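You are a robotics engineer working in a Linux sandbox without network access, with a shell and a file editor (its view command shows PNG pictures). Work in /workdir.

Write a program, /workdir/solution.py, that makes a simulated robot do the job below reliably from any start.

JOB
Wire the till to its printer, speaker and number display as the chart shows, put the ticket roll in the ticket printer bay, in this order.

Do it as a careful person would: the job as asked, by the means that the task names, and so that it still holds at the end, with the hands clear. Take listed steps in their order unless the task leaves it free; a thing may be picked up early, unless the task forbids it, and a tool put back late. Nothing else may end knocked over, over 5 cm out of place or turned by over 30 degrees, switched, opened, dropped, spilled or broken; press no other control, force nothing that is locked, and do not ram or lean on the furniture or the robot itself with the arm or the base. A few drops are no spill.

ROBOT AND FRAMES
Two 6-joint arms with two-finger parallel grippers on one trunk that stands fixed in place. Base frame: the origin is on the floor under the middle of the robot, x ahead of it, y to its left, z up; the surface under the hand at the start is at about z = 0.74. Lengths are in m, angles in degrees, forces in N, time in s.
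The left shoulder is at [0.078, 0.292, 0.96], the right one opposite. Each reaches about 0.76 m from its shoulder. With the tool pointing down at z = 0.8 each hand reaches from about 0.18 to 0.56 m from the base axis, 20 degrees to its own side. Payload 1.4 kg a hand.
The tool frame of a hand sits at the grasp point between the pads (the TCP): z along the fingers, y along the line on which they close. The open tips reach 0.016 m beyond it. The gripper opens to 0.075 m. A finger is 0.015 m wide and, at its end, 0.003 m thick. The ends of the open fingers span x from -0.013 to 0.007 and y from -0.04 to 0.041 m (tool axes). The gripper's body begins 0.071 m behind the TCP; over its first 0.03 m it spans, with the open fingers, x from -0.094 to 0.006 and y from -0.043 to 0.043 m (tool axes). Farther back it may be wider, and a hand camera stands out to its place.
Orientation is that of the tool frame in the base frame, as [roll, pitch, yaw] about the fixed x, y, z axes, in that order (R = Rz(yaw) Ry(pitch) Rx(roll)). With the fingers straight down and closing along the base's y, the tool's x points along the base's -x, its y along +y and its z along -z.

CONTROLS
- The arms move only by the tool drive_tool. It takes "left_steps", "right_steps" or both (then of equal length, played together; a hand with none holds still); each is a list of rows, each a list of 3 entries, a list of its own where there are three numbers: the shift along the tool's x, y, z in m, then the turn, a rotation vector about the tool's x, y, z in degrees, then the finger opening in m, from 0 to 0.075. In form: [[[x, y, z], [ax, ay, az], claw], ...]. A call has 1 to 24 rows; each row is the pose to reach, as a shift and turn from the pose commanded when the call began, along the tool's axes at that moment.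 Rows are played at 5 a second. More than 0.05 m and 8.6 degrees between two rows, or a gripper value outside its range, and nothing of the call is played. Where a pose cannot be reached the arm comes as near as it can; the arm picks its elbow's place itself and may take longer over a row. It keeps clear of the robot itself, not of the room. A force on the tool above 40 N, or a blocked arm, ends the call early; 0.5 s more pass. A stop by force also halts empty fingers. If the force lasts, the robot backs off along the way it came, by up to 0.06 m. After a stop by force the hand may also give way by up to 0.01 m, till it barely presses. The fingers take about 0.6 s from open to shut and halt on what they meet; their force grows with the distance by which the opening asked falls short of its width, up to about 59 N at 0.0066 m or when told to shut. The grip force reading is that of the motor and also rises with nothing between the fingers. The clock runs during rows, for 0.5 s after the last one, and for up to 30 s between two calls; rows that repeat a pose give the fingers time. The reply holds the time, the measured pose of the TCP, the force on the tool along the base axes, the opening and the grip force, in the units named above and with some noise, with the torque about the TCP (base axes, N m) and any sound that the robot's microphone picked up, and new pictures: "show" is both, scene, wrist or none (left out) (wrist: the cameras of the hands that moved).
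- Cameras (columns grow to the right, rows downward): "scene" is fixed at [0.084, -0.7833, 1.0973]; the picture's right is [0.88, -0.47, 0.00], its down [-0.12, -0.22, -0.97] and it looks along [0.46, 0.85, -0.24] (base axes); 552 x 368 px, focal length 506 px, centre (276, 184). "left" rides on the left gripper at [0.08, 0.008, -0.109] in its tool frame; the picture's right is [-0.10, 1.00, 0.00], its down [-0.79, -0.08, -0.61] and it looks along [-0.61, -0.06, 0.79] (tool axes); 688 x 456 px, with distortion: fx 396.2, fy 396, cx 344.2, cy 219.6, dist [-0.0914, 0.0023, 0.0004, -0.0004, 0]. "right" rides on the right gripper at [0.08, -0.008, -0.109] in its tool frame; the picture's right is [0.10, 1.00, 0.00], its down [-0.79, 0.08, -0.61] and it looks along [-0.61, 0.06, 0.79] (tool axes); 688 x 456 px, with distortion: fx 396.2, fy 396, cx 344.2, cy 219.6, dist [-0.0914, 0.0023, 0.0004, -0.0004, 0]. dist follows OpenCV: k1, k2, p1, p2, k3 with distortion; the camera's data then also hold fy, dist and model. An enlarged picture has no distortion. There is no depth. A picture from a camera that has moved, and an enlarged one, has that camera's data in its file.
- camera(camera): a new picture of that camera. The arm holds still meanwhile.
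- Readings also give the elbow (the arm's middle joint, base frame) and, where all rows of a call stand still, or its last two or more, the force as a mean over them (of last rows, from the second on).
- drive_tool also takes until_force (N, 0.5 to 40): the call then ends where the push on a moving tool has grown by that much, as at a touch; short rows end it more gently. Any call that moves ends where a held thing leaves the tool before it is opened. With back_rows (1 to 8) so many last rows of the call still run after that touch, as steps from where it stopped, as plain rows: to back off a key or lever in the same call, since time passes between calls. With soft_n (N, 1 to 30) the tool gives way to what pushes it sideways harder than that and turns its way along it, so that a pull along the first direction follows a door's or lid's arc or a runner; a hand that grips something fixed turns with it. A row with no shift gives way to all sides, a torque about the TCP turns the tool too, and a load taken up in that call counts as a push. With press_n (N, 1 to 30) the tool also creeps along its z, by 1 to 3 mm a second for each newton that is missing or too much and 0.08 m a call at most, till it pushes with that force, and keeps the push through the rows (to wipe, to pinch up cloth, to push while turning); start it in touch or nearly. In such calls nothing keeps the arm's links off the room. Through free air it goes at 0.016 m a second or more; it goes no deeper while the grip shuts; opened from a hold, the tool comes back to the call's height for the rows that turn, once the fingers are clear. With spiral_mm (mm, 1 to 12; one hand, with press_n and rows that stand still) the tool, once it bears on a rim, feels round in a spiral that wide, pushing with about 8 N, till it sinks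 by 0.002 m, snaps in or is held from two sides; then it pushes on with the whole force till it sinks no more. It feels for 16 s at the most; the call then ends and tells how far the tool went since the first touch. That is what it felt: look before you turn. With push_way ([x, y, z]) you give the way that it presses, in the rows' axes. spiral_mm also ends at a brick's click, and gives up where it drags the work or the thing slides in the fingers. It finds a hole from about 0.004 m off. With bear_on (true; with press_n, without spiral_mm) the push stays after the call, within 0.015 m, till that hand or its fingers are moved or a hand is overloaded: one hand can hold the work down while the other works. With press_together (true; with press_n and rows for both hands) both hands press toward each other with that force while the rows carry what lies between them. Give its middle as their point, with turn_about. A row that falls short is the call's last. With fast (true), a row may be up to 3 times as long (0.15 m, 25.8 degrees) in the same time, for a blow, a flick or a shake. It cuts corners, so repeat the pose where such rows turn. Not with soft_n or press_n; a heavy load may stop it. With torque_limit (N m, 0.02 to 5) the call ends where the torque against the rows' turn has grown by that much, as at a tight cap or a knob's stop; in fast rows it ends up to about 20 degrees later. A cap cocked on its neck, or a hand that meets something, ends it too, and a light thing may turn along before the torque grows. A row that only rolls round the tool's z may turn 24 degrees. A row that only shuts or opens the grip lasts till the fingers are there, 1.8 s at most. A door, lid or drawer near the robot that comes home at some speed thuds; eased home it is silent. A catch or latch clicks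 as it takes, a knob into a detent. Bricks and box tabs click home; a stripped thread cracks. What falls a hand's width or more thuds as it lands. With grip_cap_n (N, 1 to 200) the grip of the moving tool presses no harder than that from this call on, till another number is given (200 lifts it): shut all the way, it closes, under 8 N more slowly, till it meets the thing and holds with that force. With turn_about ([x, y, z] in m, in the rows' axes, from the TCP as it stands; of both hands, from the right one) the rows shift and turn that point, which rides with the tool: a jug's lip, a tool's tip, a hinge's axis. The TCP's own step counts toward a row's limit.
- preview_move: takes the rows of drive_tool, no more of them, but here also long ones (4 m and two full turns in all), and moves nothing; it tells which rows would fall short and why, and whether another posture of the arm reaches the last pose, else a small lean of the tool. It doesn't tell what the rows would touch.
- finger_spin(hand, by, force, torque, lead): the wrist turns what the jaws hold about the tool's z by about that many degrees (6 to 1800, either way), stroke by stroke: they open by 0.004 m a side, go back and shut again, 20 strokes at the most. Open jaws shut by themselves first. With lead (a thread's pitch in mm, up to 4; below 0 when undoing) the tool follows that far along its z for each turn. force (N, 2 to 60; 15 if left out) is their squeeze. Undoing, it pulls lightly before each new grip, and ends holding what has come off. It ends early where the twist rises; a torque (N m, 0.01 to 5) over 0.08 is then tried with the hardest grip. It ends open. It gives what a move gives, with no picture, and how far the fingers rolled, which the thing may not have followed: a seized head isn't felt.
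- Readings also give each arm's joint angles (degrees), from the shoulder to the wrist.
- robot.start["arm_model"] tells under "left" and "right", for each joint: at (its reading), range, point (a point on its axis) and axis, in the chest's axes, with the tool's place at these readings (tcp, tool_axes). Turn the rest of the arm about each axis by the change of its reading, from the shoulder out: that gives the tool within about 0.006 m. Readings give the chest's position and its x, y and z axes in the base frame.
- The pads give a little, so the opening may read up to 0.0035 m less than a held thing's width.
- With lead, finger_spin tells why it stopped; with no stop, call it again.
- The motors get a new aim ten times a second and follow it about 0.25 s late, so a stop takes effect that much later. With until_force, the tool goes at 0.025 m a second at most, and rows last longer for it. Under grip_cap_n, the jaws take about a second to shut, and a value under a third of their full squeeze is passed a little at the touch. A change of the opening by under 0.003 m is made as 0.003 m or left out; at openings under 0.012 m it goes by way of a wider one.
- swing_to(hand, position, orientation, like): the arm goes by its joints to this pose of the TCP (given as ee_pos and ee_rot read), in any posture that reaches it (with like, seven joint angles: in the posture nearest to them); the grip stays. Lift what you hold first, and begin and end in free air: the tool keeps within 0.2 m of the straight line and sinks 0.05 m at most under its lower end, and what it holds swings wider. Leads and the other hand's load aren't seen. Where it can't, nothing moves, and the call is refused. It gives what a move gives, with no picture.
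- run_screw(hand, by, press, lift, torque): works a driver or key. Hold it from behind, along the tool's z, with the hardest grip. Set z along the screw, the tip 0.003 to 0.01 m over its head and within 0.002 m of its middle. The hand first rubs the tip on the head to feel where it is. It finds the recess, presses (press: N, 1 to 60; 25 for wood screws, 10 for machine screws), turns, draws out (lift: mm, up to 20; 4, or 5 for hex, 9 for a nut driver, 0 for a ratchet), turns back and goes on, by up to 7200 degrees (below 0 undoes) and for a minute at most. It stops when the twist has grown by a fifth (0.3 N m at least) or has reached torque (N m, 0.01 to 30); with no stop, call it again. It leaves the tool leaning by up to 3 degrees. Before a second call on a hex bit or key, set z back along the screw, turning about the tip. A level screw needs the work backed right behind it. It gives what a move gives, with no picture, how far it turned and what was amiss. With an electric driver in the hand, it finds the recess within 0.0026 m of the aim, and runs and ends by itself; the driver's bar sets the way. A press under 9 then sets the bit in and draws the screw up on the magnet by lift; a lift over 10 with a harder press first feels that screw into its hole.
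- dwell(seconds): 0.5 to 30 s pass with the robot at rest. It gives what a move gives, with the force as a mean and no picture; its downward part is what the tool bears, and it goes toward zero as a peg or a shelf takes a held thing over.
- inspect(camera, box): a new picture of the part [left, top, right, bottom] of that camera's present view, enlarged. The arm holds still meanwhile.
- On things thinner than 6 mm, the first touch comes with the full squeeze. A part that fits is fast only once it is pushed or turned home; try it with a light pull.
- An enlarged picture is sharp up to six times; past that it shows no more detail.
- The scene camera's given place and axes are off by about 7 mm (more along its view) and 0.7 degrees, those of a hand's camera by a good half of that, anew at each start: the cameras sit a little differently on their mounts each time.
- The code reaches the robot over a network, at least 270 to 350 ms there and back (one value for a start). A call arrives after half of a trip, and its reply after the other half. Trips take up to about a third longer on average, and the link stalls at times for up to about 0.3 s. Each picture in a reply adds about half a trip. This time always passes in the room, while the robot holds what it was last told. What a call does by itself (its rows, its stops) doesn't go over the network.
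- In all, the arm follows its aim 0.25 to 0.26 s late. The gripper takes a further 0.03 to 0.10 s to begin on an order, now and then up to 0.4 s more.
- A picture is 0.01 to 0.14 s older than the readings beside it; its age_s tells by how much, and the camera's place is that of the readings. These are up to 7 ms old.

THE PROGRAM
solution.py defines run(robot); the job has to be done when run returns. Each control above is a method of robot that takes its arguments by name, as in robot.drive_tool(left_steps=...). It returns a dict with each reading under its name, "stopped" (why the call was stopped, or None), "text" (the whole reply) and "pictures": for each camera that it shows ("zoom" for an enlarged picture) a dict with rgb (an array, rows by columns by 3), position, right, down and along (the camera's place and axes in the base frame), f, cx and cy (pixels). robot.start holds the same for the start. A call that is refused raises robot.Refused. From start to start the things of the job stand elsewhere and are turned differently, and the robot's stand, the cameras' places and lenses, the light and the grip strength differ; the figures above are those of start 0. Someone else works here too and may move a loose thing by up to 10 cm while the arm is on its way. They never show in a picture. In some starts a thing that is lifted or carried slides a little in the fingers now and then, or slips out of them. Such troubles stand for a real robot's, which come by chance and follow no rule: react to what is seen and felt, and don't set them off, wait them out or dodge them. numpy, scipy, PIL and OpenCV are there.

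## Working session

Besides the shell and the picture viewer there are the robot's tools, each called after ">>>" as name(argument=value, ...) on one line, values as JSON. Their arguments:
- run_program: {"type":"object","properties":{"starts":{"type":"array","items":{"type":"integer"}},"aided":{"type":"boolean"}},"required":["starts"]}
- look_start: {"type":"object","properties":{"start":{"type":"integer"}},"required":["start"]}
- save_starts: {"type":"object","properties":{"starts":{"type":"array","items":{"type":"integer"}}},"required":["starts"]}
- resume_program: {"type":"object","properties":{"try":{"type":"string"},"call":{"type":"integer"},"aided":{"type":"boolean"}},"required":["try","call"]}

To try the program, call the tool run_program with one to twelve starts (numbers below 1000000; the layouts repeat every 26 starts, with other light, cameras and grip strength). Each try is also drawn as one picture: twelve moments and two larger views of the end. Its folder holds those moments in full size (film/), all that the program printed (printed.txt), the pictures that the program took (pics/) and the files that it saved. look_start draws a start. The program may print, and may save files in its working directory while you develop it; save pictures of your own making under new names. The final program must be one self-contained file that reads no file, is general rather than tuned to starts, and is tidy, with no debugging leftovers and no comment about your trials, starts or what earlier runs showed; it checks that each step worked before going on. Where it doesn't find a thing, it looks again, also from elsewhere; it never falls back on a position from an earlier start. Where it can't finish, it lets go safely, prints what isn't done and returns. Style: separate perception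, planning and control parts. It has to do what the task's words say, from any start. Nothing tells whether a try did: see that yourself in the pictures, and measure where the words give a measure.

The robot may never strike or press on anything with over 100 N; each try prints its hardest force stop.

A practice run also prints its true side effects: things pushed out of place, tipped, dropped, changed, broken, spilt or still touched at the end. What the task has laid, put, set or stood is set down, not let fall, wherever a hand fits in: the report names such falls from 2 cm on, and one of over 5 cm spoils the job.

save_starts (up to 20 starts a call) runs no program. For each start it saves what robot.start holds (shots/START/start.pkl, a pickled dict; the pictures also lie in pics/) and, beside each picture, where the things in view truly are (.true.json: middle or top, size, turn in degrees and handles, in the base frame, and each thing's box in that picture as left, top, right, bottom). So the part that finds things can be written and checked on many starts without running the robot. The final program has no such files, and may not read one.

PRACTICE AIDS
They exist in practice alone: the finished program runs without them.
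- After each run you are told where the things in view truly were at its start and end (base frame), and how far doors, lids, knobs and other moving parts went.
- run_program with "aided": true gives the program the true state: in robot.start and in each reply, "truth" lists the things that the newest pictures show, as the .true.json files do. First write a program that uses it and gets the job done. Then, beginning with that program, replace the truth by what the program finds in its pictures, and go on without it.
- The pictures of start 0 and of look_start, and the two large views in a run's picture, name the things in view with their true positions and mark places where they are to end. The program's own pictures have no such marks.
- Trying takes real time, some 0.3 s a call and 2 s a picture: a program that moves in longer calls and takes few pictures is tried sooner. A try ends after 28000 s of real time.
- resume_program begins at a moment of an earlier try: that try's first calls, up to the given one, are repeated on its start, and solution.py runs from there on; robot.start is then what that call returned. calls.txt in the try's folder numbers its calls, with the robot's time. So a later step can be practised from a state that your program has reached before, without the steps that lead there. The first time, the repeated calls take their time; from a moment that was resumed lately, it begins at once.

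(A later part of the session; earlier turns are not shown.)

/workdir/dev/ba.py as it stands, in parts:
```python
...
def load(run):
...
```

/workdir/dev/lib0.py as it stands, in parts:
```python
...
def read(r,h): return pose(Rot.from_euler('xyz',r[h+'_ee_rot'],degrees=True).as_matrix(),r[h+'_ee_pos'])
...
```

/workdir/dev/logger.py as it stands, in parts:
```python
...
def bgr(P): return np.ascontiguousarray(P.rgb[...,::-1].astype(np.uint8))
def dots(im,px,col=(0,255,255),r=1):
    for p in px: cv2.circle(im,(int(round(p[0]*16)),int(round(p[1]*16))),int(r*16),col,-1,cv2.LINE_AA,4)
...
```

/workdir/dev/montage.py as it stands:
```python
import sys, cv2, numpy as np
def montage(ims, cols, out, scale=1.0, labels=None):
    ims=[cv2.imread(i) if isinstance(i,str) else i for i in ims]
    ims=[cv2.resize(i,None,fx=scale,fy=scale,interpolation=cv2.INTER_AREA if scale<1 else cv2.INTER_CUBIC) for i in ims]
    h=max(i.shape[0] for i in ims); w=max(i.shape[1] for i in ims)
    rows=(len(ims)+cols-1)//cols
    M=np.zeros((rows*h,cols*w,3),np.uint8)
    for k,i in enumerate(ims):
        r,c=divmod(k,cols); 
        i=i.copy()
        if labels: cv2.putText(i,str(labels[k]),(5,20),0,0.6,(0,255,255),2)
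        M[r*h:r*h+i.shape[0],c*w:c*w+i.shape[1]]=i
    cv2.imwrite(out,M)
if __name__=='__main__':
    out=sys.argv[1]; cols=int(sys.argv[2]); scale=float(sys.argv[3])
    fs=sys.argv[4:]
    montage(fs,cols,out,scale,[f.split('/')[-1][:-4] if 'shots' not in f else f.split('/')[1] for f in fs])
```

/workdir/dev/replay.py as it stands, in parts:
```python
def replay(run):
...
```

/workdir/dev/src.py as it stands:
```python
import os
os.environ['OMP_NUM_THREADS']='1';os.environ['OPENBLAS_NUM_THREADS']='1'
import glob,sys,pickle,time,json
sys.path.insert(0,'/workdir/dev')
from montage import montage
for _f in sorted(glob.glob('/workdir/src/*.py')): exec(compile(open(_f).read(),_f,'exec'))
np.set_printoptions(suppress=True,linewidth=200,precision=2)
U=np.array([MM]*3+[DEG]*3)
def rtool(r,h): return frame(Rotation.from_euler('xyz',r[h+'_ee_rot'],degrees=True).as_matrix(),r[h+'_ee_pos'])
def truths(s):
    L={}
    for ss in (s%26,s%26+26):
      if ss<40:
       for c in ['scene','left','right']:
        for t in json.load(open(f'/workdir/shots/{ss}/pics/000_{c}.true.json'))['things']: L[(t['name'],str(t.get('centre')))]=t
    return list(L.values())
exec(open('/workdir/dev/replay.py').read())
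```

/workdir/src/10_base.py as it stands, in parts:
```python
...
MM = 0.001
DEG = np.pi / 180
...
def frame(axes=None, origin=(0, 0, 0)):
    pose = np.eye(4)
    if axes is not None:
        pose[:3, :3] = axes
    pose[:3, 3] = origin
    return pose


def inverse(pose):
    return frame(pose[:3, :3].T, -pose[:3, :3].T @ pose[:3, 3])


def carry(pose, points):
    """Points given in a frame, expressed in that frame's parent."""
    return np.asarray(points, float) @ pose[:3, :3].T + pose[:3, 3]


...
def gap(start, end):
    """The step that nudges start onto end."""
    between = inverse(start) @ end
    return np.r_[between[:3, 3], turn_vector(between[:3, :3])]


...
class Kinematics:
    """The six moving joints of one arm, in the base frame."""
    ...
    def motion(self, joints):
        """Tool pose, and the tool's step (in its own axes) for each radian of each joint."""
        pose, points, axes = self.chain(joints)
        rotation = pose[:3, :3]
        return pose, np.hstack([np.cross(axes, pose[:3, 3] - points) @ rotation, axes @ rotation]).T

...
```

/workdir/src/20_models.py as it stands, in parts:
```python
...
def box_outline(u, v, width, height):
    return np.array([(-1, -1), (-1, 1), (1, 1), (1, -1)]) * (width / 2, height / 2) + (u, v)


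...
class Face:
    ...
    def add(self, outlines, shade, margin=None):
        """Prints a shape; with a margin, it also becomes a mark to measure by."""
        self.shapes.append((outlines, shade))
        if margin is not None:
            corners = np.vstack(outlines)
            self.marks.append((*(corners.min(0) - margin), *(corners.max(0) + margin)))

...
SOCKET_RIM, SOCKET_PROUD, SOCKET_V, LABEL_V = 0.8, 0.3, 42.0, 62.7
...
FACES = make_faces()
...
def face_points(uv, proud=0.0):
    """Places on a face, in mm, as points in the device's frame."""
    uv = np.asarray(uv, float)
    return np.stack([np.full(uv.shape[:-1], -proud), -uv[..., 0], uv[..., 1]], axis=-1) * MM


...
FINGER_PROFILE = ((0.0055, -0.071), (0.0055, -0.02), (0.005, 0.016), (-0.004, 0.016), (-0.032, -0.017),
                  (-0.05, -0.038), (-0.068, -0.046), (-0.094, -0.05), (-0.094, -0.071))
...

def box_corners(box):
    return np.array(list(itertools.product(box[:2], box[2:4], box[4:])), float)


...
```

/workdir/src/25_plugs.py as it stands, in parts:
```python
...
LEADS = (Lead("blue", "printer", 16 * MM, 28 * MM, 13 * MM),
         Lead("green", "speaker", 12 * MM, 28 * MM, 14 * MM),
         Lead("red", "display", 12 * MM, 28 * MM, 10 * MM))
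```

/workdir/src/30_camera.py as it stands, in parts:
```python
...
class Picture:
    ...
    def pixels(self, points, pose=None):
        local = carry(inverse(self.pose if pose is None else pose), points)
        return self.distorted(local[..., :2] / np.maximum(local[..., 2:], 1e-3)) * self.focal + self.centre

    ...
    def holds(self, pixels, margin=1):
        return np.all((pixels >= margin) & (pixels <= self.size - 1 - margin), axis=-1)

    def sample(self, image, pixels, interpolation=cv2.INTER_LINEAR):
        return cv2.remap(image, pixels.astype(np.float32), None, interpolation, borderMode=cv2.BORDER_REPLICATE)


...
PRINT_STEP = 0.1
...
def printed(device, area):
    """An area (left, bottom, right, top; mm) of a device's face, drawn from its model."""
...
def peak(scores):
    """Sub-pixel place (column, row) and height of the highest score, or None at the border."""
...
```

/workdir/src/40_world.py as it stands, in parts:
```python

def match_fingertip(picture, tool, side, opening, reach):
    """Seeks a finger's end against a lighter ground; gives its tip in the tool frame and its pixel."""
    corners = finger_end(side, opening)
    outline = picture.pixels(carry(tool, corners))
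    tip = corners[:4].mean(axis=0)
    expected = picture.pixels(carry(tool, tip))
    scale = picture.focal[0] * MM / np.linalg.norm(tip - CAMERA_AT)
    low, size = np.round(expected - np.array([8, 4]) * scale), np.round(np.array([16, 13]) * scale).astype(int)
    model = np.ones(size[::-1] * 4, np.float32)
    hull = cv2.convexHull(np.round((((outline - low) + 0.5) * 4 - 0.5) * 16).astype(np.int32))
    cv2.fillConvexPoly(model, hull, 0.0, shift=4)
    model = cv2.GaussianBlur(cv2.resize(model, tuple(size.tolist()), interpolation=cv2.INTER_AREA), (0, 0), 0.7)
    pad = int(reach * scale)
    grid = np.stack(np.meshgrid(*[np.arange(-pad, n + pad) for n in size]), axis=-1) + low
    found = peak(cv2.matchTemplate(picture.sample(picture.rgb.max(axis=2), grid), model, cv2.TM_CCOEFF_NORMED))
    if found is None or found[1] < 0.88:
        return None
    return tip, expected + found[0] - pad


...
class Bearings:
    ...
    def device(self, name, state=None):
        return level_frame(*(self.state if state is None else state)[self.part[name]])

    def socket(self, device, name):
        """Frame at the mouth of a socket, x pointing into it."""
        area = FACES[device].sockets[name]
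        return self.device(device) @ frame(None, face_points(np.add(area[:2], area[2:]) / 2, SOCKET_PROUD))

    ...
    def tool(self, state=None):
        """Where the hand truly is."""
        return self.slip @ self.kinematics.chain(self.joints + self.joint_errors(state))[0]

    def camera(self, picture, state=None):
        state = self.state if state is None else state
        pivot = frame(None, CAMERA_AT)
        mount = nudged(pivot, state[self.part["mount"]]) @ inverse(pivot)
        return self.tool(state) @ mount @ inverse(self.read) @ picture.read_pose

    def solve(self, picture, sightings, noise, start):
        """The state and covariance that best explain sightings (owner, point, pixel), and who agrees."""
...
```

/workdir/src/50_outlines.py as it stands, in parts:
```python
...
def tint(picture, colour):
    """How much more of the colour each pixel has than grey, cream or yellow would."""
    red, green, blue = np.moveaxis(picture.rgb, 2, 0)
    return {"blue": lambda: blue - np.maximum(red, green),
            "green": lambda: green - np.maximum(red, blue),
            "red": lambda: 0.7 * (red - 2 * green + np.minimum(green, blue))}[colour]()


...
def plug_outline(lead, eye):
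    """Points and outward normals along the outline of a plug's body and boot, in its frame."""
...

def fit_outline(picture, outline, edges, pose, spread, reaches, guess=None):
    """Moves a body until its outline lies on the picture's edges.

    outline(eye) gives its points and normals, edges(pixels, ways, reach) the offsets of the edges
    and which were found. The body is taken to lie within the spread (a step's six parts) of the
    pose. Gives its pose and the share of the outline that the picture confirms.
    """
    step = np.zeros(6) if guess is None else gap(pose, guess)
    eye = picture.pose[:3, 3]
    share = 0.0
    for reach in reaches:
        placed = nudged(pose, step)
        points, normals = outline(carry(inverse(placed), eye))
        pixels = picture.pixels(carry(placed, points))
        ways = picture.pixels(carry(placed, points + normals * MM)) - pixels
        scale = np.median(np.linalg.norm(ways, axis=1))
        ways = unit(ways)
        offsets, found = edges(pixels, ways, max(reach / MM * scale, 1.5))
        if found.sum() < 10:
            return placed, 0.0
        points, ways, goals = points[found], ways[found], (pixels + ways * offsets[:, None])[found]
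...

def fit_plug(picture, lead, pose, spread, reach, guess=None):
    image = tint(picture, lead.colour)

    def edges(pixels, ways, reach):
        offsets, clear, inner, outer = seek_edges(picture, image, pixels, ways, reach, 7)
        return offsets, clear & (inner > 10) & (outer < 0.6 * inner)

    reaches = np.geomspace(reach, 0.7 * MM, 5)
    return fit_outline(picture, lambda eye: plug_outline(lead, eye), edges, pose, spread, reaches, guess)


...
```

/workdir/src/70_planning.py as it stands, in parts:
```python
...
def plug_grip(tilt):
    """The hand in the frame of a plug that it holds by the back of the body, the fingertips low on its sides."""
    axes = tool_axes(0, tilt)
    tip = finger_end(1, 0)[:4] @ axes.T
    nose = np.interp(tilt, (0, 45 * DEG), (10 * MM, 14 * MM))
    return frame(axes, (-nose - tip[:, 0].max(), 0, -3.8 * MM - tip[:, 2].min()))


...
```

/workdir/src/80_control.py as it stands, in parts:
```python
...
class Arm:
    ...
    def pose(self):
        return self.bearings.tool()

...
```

View /workdir/dev/m0.png

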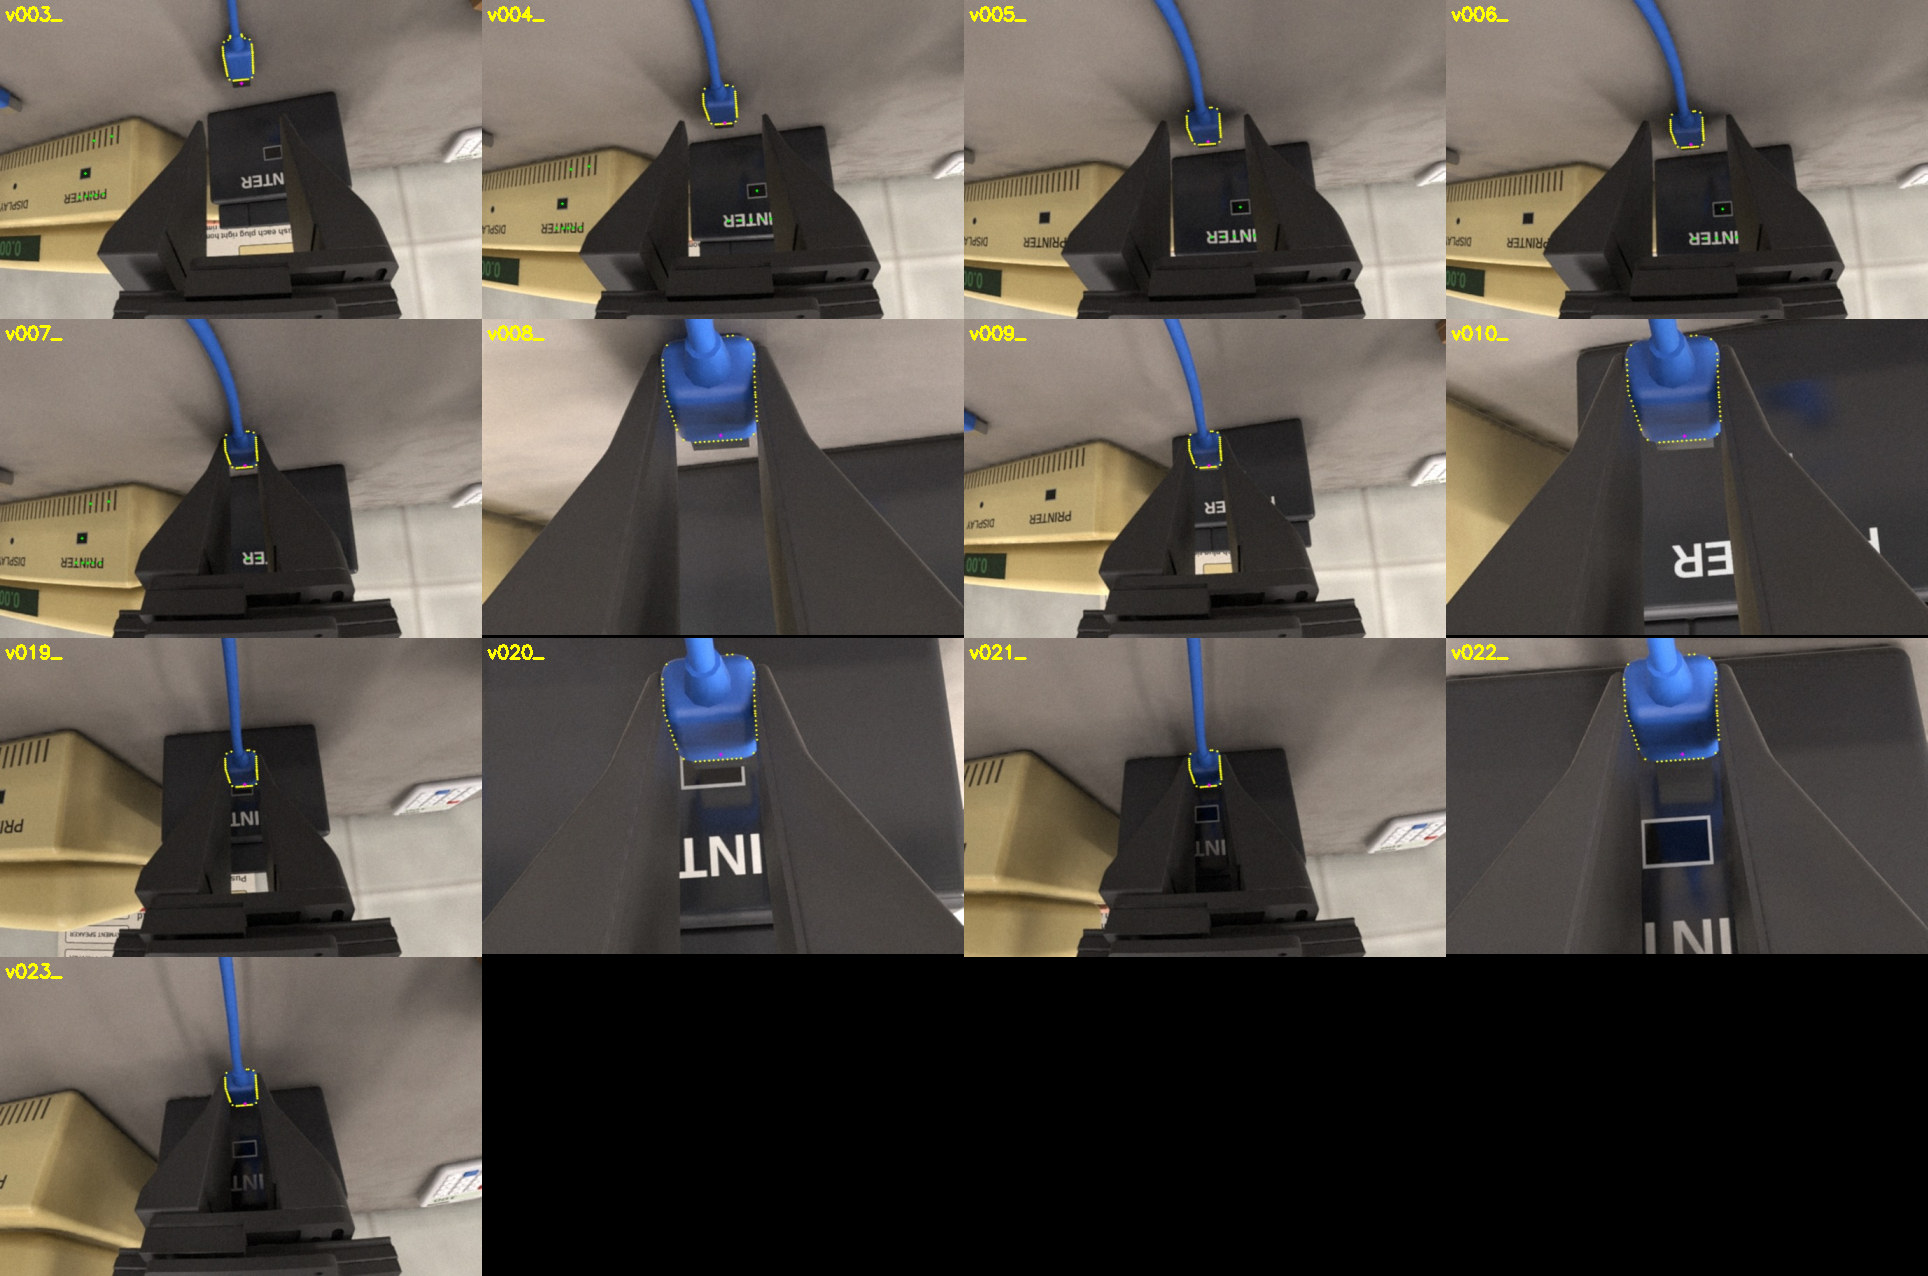

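```bash
cd /workdir
cat > dev/t_track.py <<'E'
exec(open('/workdir/dev/src.py').read())
L=pickle.load(open('runs/006_start0/log.pkl','rb'))
k=Kinematics(L[0],'left')
def ik(T,q):
    for _ in range(6):
        p,m=k.motion(q); q=q+np.linalg.solve(m,gap(p,T))
    return q
prev=None
for r in L:
    if r.get('tag')=='step':
        q0=np.radians(r['left_joint angles'])[k.moving]
        q=ik(rtool(r,'left'),q0);qc=ik(r['cmd'],q0)
        if prev is not None: print((qc-prev[1])/DEG,(q-prev[0])/DEG,(qc-q)/DEG)
        prev=q,qc
E
python dev/t_track.py | sed -n '1,40p'
```

```text
[-0.13 -0.07  0.14 -0.11 -0.08 -0.12] [-0.19 -0.01 -0.06 -0.1  -0.1  -0.13] [-0.11 -0.32  0.37 -0.26  0.06 -0.23]
[-0.13 -0.07  0.14 -0.11 -0.08 -0.12] [-0.09 -0.06  0.25 -0.05  0.05  0.05] [-0.15 -0.33  0.26 -0.32 -0.07 -0.4 ]
[-0.13 -0.07  0.14 -0.11 -0.08 -0.12] [-0.09 -0.06  0.08 -0.01  0.01  0.01] [-0.19 -0.34  0.32 -0.41 -0.15 -0.53]
[-0.13 -0.07  0.14 -0.11 -0.08 -0.12] [-0.15 -0.18  0.3  -0.26 -0.04 -0.16] [-0.18 -0.24  0.17 -0.26 -0.19 -0.48]
[-0.13 -0.07  0.14 -0.11 -0.08 -0.12] [-0.25 -0.03 -0.    0.04  0.   -0.12] [-0.07 -0.28  0.31 -0.41 -0.27 -0.49]
[-0.14 -0.07  0.14 -0.11 -0.08 -0.12] [-0.15 -0.15  0.22 -0.15 -0.14 -0.22] [-0.05 -0.2   0.23 -0.37 -0.21 -0.38]
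[ 0.14  0.07 -0.14  0.11  0.08  0.12] [ 0.11  0.01 -0.05  0.08  0.06  0.09] [-0.02 -0.13  0.14 -0.34 -0.19 -0.36]
[ 0.13  0.07 -0.14  0.11  0.08  0.12] [-0.01 -0.   -0.03  0.03 -0.   -0.01] [ 0.12 -0.06  0.03 -0.26 -0.11 -0.24]
[ 0.13  0.07 -0.14  0.11  0.08  0.12] [ 0.19  0.07 -0.2  -0.03 -0.08  0.02] [ 0.06 -0.05  0.08 -0.13  0.05 -0.14]
[ 0.13  0.07 -0.14  0.11  0.08  0.12] [ 0.1   0.08 -0.31  0.11  0.01  0.04] [ 0.09 -0.06  0.25 -0.13  0.12 -0.06]
[ 0.13  0.07 -0.14  0.11  0.08  0.12] [ 0.18 -0.03  0.07  0.01  0.1   0.15] [ 0.05  0.04  0.04 -0.03  0.09 -0.1 ]
[ 0.13  0.07 -0.14  0.11  0.08  0.12] [ 0.13  0.13 -0.2   0.18 -0.03  0.06] [ 0.05 -0.01  0.1  -0.1   0.2  -0.04]
[ 0.13  0.08 -0.14  0.11  0.08  0.12] [ 0.19 -0.03 -0.09  0.18  0.11  0.16] [-0.    0.09  0.05 -0.17  0.17 -0.09]
[ 0.13  0.08 -0.14  0.11  0.08  0.12] [ 0.25  0.1  -0.14  0.11  0.15  0.22] [-0.12  0.06  0.04 -0.17  0.1  -0.19]
[ 0.13  0.08 -0.15  0.11  0.08  0.12] [ 0.04  0.09 -0.05 -0.05 -0.03 -0.05] [-0.03  0.05 -0.05 -0.01  0.2  -0.03]
[ 0.13  0.08 -0.15  0.11  0.08  0.12] [ 0.21  0.01 -0.24  0.32  0.18  0.27] [-0.11  0.11  0.04 -0.22  0.1  -0.18]
[-0.13 -0.08  0.15 -0.11 -0.08 -0.12] [-0.23  0.12  0.05 -0.21 -0.08 -0.12] [-0.01 -0.08  0.14 -0.12  0.1  -0.18]
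[-0.13 -0.08  0.15 -0.11 -0.08 -0.12] [-0.12 -0.06  0.16 -0.   -0.03 -0.06] [-0.02 -0.1   0.12 -0.23  0.05 -0.24]
[-0.13 -0.08  0.14 -0.11 -0.08 -0.12] [-0.04 -0.05 -0.01  0.08  0.03  0.05] [-0.11 -0.12  0.27 -0.41 -0.06 -0.41]
[-0.13 -0.08  0.14 -0.11 -0.08 -0.12] [-0.12 -0.11  0.32 -0.1  -0.02 -0.05] [-0.13 -0.09  0.09 -0.42 -0.11 -0.47]
[-0.   -0.16 -0.04  0.2   0.   -0.  ] [ 0.03 -0.1  -0.02 -0.02 -0.03 -0.02] [-0.16 -0.15  0.07 -0.2  -0.08 -0.45]
[ 0.   -0.16 -0.04  0.2   0.    0.  ] [-0.13 -0.23 -0.02  0.1  -0.06 -0.07] [-0.03 -0.07  0.04 -0.1  -0.02 -0.38]
[-0.   -0.16 -0.04  0.2  -0.   -0.  ] [ 0.06  0.01 -0.03  0.09  0.13  0.07] [-0.09 -0.24  0.03  0.01 -0.15 -0.45]
[-0.   -0.16 -0.04  0.2  -0.   -0.  ] [ 0.04 -0.17  0.02  0.13 -0.03 -0.05] [-0.14 -0.22 -0.03  0.07 -0.12 -0.4 ]
[ 0.   -0.15 -0.04  0.2   0.    0.  ] [-0.13 -0.19 -0.05  0.23 -0.02 -0.03] [-0.01 -0.19 -0.03  0.05 -0.1  -0.37]
[ 0.   -0.15 -0.05  0.2   0.    0.  ] [ 0.01 -0.07 -0.11  0.18  0.01  0.01] [-0.02 -0.28  0.03  0.07 -0.11 -0.38]
[-0.    0.15  0.05 -0.2  -0.   -0.  ] [-0.01 -0.   -0.03  0.03 -0.   -0.01] [-0.01 -0.12  0.11 -0.16 -0.1  -0.38]
[-0.    0.15  0.04 -0.2   0.   -0.  ] [ 0.02  0.14 -0.09 -0.04  0.01  0.02] [-0.03 -0.11  0.25 -0.31 -0.11 -0.39]
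[-0.    0.16  0.04 -0.2  -0.   -0.  ] [-0.02  0.07  0.1  -0.21 -0.07 -0.11] [-0.01 -0.03  0.19 -0.3  -0.04 -0.29]
[ 0.    0.16  0.04 -0.2   0.    0.  ] [-0.02  0.06  0.06 -0.03 -0.06  0.01] [ 0.01  0.07  0.18 -0.47  0.01 -0.3 ]
[ 0.    0.16  0.04 -0.2   0.    0.  ] [ 0.03  0.05  0.06 -0.05  0.11  0.04] [-0.02  0.18  0.16 -0.62 -0.09 -0.34]
[-0.    0.16  0.04 -0.2  -0.   -0.  ] [ 0.04  0.26  0.02 -0.27  0.02  0.03] [-0.06  0.08  0.18 -0.55 -0.12 -0.38]
[ 0.    0.16  0.04 -0.2   0.    0.  ] [-0.    0.14  0.04 -0.18 -0.   -0.  ] [-0.06  0.09  0.18 -0.57 -0.12 -0.38]
[-0.    0.16  0.04 -0.2   0.   -0.  ] [ 0.02  0.19 -0.01 -0.17  0.01  0.02] [-0.08  0.06  0.23 -0.6  -0.13 -0.4 ]
[ 0.    0.16  0.04 -0.2   0.    0.  ] [-0.04  0.13  0.17 -0.45 -0.07 -0.09] [-0.04  0.09  0.11 -0.35 -0.06 -0.31]
[ 0.    0.16  0.04 -0.2   0.    0.  ] [ 0.05  0.22  0.03 -0.23  0.03  0.04] [-0.08  0.04  0.11 -0.31 -0.09 -0.35]
[ 0.   -0.16 -0.04  0.2   0.    0.  ] [-0.01 -0.03 -0.04  0.07 -0.   -0.01] [-0.08 -0.09  0.11 -0.18 -0.08 -0.35]
[-0.   -0.16 -0.04  0.2  -0.   -0.  ] [-0.04 -0.04  0.04 -0.01 -0.02 -0.03] [-0.04 -0.21  0.03  0.03 -0.06 -0.31]
[ 0.   -0.16 -0.04  0.2   0.    0.  ] [ 0.01 -0.21 -0.07  0.29  0.01  0.01] [-0.05 -0.15  0.06 -0.06 -0.07 -0.32]
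[ 0.   -0.16 -0.04  0.2   0.    0.  ] [ 0.02 -0.03 -0.21  0.24  0.01  0.02] [-0.07 -0.28  0.23 -0.11 -0.08 -0.34]
```

```bash
cd /workdir; python - <<'E'
p='/workdir/src/20_models.py'
s=open(p).read()
s=s.replace('''

def box_corners(''','''

def past_fingers(points, eye, opening, margin):
    """Which points the eye sees clear of nearly shut fingers; all in the tool frame."""
    x, y, z = np.moveaxis(np.linspace(points, eye, 60), 2, 0)
    front = np.interp(-z, *np.array([(-z, x) for x, z in FINGER_PROFILE[3:8]]).T)
    within = (np.abs(y) > opening / 2 - margin) & (x > front - margin) & (x < 0.0055 + margin) & (z < 0.016 + margin)
    return ~within.any(axis=0)


def box_corners(''')
open(p,'w').write(s)

p='/workdir/src/50_outlines.py'
s=open(p).read()
s=s.replace('''def fit_plug(picture, lead, pose, spread, reach, guess=None):
    image = tint(picture, lead.colour)

''','''def fit_plug(picture, lead, pose, spread, reach, guess=None, fingers=None):
    """Fits a plug's outline; fingers gives the hand's pose and opening where it holds the plug."""
    image = tint(picture, lead.colour)

    def outline(placed):
        points, normals = plug_outline(lead, carry(inverse(placed), picture.pose[:3, 3]))
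        if fingers is None:
            return points, normals
        to_tool = inverse(fingers[0])
        free = past_fingers(carry(to_tool @ placed, points), carry(to_tool, picture.pose[:3, 3]), fingers[1], MM)
        return points[free], normals[free]

''')
s=s.replace("fit_outline(picture, lambda eye: plug_outline(lead, eye), edges,","fit_outline(picture, outline, edges,")
s=s.replace("outline(carry(inverse(placed), eye))","outline(placed)").replace("    eye = picture.pose[:3, 3]\n    share = 0.0","    share = 0.0").replace("outline(eye) gives its points","outline(pose) gives its points")
open(p,'w').write(s)

p='/workdir/src/30_camera.py'
s=open(p).read()
s=s.replace('''def match_fingertip(''','''def match_glimpse(picture, device, pose, window, reach):
    """Tells which part of a face a picture shows in a window where that part is expected.

    Gives the point of the device at the window's middle, its pixel and the correlation, or None.
    """
    middle, size = np.add(window[:2], window[2:]) / 2, np.subtract(window[2:], window[:2])
    grid = np.stack(np.meshgrid(*[np.arange(n) - (n - 1) / 2 for n in np.round(size / PRINT_STEP)]), axis=-1)
    where = picture.pixels(carry(pose, face_points(middle + grid * PRINT_STEP * (1, -1))))
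    if not picture.holds(where).all():
        return None
    area = (*np.floor(middle - size / 2 - reach).tolist(), *np.ceil(middle + size / 2 + reach).tolist())
    pixel_size = size[0] / np.linalg.norm(where[0, 0] - where[0, -1])
    model = cv2.GaussianBlur(printed(device, area), (0, 0), 0.7 * pixel_size / PRINT_STEP)
    found = peak(cv2.matchTemplate(model, picture.sample(picture.grey, where, cv2.INTER_CUBIC), cv2.TM_CCOEFF_NORMED))
    if found is None:
        return None
    place = (area[0], area[3]) + (found[0] + np.array(where.shape[1::-1]) / 2) * PRINT_STEP * (1, -1)
    return face_points(place), picture.pixels(carry(pose, face_points(middle))), found[1]


def match_fingertip(''')
open(p,'w').write(s)

p='/workdir/src/40_world.py'
s=open(p).read()
s+='''
    def glimpse(self, picture, device, name, opening, reach):
        """Takes in what shows of a socket's label between the shut fingers. Tells whether it was made out."""
        pose, to_tool = self.device(device), inverse(self.tool())
        area = FACES[device].sockets[name]
        places = (area[0] + area[2]) / 2 + np.arange(-20, 20, 0.5)
        rows = LABEL_V - 7, LABEL_V + 6.5
        free = [past_fingers(carry(to_tool @ pose, face_points(np.c_[places, np.full(len(places), v)])),
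                             carry(to_tool, picture.pose[:3, 3]), opening, 0.7 * MM) for v in rows]
        places = places[free[0] & free[1]]
        if len(places) < 10:
            return False
        match = match_glimpse(picture, device, pose, (places[0], rows[0], places[-1], rows[1]), reach)
        if match is None or match[2] < 0.85:
            return False
        self.state, self.covariance, _ = self.solve(picture, [(device, *match[:2])], 0.5, self.state)
        picture.pose = self.camera(picture)
        picture.marks.append((device, *match[:2]))
        return True
'''
open(p,'w').write(s)
E
cat > dev/t_hand.py <<'E'
exec(open('/workdir/dev/src.py').read())
lead=LEADS[0];grip=plug_grip(38*DEG);held=inverse(grip)
inhand=np.array([4*MM,2*MM,3*MM,1.5*DEG,6*DEG,1.5*DEG]);ims=[]
for i,r,c,h,P,B,seen in replay('009_start0'):
    if h!='left' or i==0: continue
    W=B[h];P.marks=seen
    if c!='zoom': w=r['left_width']
    if w>0.02: continue
    s0=W.socket('printer','printer');e0=P.pose.copy()
    ok=W.glimpse(P,'printer','printer',w,6)
    q,sh=fit_plug(P,lead,W.tool()@held,inhand,3*MM,fingers=(W.tool(),w))
    print(i,c,ok,gap(e0,P.pose)[:3]/MM,gap(W.tool()@held,q)/U,'%.2f'%sh,gap(W.socket('printer','printer'),q@frame(None,(lead.tip,0,0)))/U)
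    if c=='zoom':
        im=bgr(P);pts,_=plug_outline(lead,carry(inverse(q),P.pose[:3,3]));T=inverse(W.tool())
        pts=pts[past_fingers(carry(T@q,pts),carry(T,P.pose[:3,3]),w,MM)];dots(im,P.pixels(carry(q,pts)))
        dots(im,[m[2] for m in P.marks],(0,255,0),2)
        dots(im,P.pixels(carry(W.device('printer'),face_points(box_outline(0,42,12.6,9.2)))),(0,0,255),2)
        ims.append(im[:,180:520])
montage(ims[:8],4,'dev/m0.png',1.2)
E
python dev/t_hand.py
```

```text
Traceback (most recent call last):
  File "/workdir/dev/t_hand.py", line 10, in <module>
    ok=W.glimpse(P,'printer','printer',w,6)
  File "/workdir/src/40_world.py", line 250, in glimpse
    match = match_glimpse(picture, device, pose, (places[0], rows[0], places[-1], rows[1]), reach)
            ^^^^^^^^^^^^^
NameError: name 'match_glimpse' is not defined
```

```bash
cd /workdir; cat >> src/30_camera.py <<'E'


def match_glimpse(picture, device, pose, window, reach):
    """Tells which part of a face a picture shows in a window where that part is expected.

    Gives the point of the device at the window's middle, its pixel and the correlation, or None.
    """
    middle, size = np.add(window[:2], window[2:]) / 2, np.subtract(window[2:], window[:2])
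    grid = np.stack(np.meshgrid(*[np.arange(n) - (n - 1) / 2 for n in np.round(size / PRINT_STEP)]), axis=-1)
    where = picture.pixels(carry(pose, face_points(middle + grid * PRINT_STEP * (1, -1))))
    if not picture.holds(where).all():
        return None
    area = (*np.floor(middle - size / 2 - reach).tolist(), *np.ceil(middle + size / 2 + reach).tolist())
    pixel_size = size[0] / np.linalg.norm(where[0, 0] - where[0, -1])
    model = cv2.GaussianBlur(printed(device, area), (0, 0), 0.7 * pixel_size / PRINT_STEP)
    found = peak(cv2.matchTemplate(model, picture.sample(picture.grey, where, cv2.INTER_CUBIC), cv2.TM_CCOEFF_NORMED))
    if found is None:
        return None
    place = (area[0], area[3]) + (found[0] + np.array(where.shape[1::-1]) / 2) * PRINT_STEP * (1, -1)
    return face_points(place), picture.pixels(carry(pose, face_points(middle))), found[1]
E
python dev/t_hand.py
```

```text
15 left True [ 0.    0.01 -0.01] [ 0.7   0.19  1.75 -0.3   0.36  0.23] 1.00 [-46.16  -9.24 -38.61  -0.36   0.41 -11.5 ]
16 zoom False [0. 0. 0.] [0.2  0.17 1.58 0.39 1.34 0.01] 1.00 [-46.67  -9.2  -39.     0.43   1.33 -11.72]
18 left True [-0.36 -0.62 -0.81] [ 0.42 -0.07  1.51 -0.05  0.22  0.01] 0.94 [-48.43  -9.52   0.05  -0.15   0.58 -11.7 ]
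19 zoom True [0.01 0.01 0.01] [ 1.98 -0.03  0.95  0.12 -0.1   0.07] 1.00 [-46.72  -9.72  -0.47   0.01   0.23 -11.67]
21 left True [ 0.86 -0.25 -0.35] [ 1.3  -0.08  1.35 -0.03  0.39 -0.12] 1.00 [-29.8    0.97   2.95   0.13   2.61   0.09]
22 zoom True [-0.01  0.01 -0.  ] [ 1.96 -0.16  1.07 -0.04 -0.03 -0.09] 1.00 [-29.55   0.87   2.85   0.11   2.21   0.24]
24 left True [-0.4   0.05  0.07] [ 0.72 -0.15  1.4   0.85  0.01  0.04] 0.88 [-15.67   1.48   0.86   0.84   1.61   0.69]
25 zoom True [ 0.01 -0.    0.  ] [ 2.28 -0.15  0.89 -0.01 -0.39  0.02] 1.00 [-13.89   1.47   0.36  -0.     1.2    0.61]
27 left True [ 0. -0.  0.] [2.1  0.4  1.16 0.09 0.4  0.02] 1.00 [-15.26   2.23  -0.34   0.18   2.28   0.66]
28 zoom True [-0. -0.  0.] [ 2.35  0.12  1.   -0.03 -0.13  0.15] 1.00 [-14.96   1.94  -0.37   0.05   1.75   0.8 ]
30 left True [ 0.15 -0.03  0.01] [ 1.76  0.64  1.37  0.41 -0.46  1.05] 1.00 [-8.32  2.52  1.12  0.51  1.42  1.66]
31 zoom True [ 0.02 -0.01  0.01] [ 2.38  0.17  1.04  0.09 -0.22  0.25] 1.00 [-7.63  1.9   0.71  0.16  1.65  0.83]
33 left True [0. 0. 0.] [0.85 0.15 1.42 0.05 0.25 0.55] 0.94 [-8.65  3.2   0.06  0.52  1.96  1.48]
34 zoom True [ 0. -0.  0.] [ 2.18 -0.25  0.92  0.01 -0.28  0.13] 1.00 [-7.34  2.7  -0.35  0.46  1.43  1.06]
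36 left True [ 0.19 -0.12  0.  ] [ 2.38  0.22  1.08 -0.35 -0.95  0.14] 0.94 [  2.71   2.72 -20.4    0.17   9.25   0.96]
37 zoom False [0. 0. 0.] [ 1.94  0.2   0.95 -0.06 -0.31  0.41] 1.00 [  1.28   2.61 -20.69   0.42  10.1    1.22]
39 left True [-0.01  0.65 -0.85] [0.08 0.42 1.74 0.19 0.02 0.46] 1.00 [ -8.49   2.71 -27.57   1.05  19.77  -0.68]
40 zoom False [0. 0. 0.] [ 1.78  0.23  1.18  0.04 -0.45  0.43] 1.00 [ -7.66   2.34 -28.53   0.81  19.46  -0.69]
```

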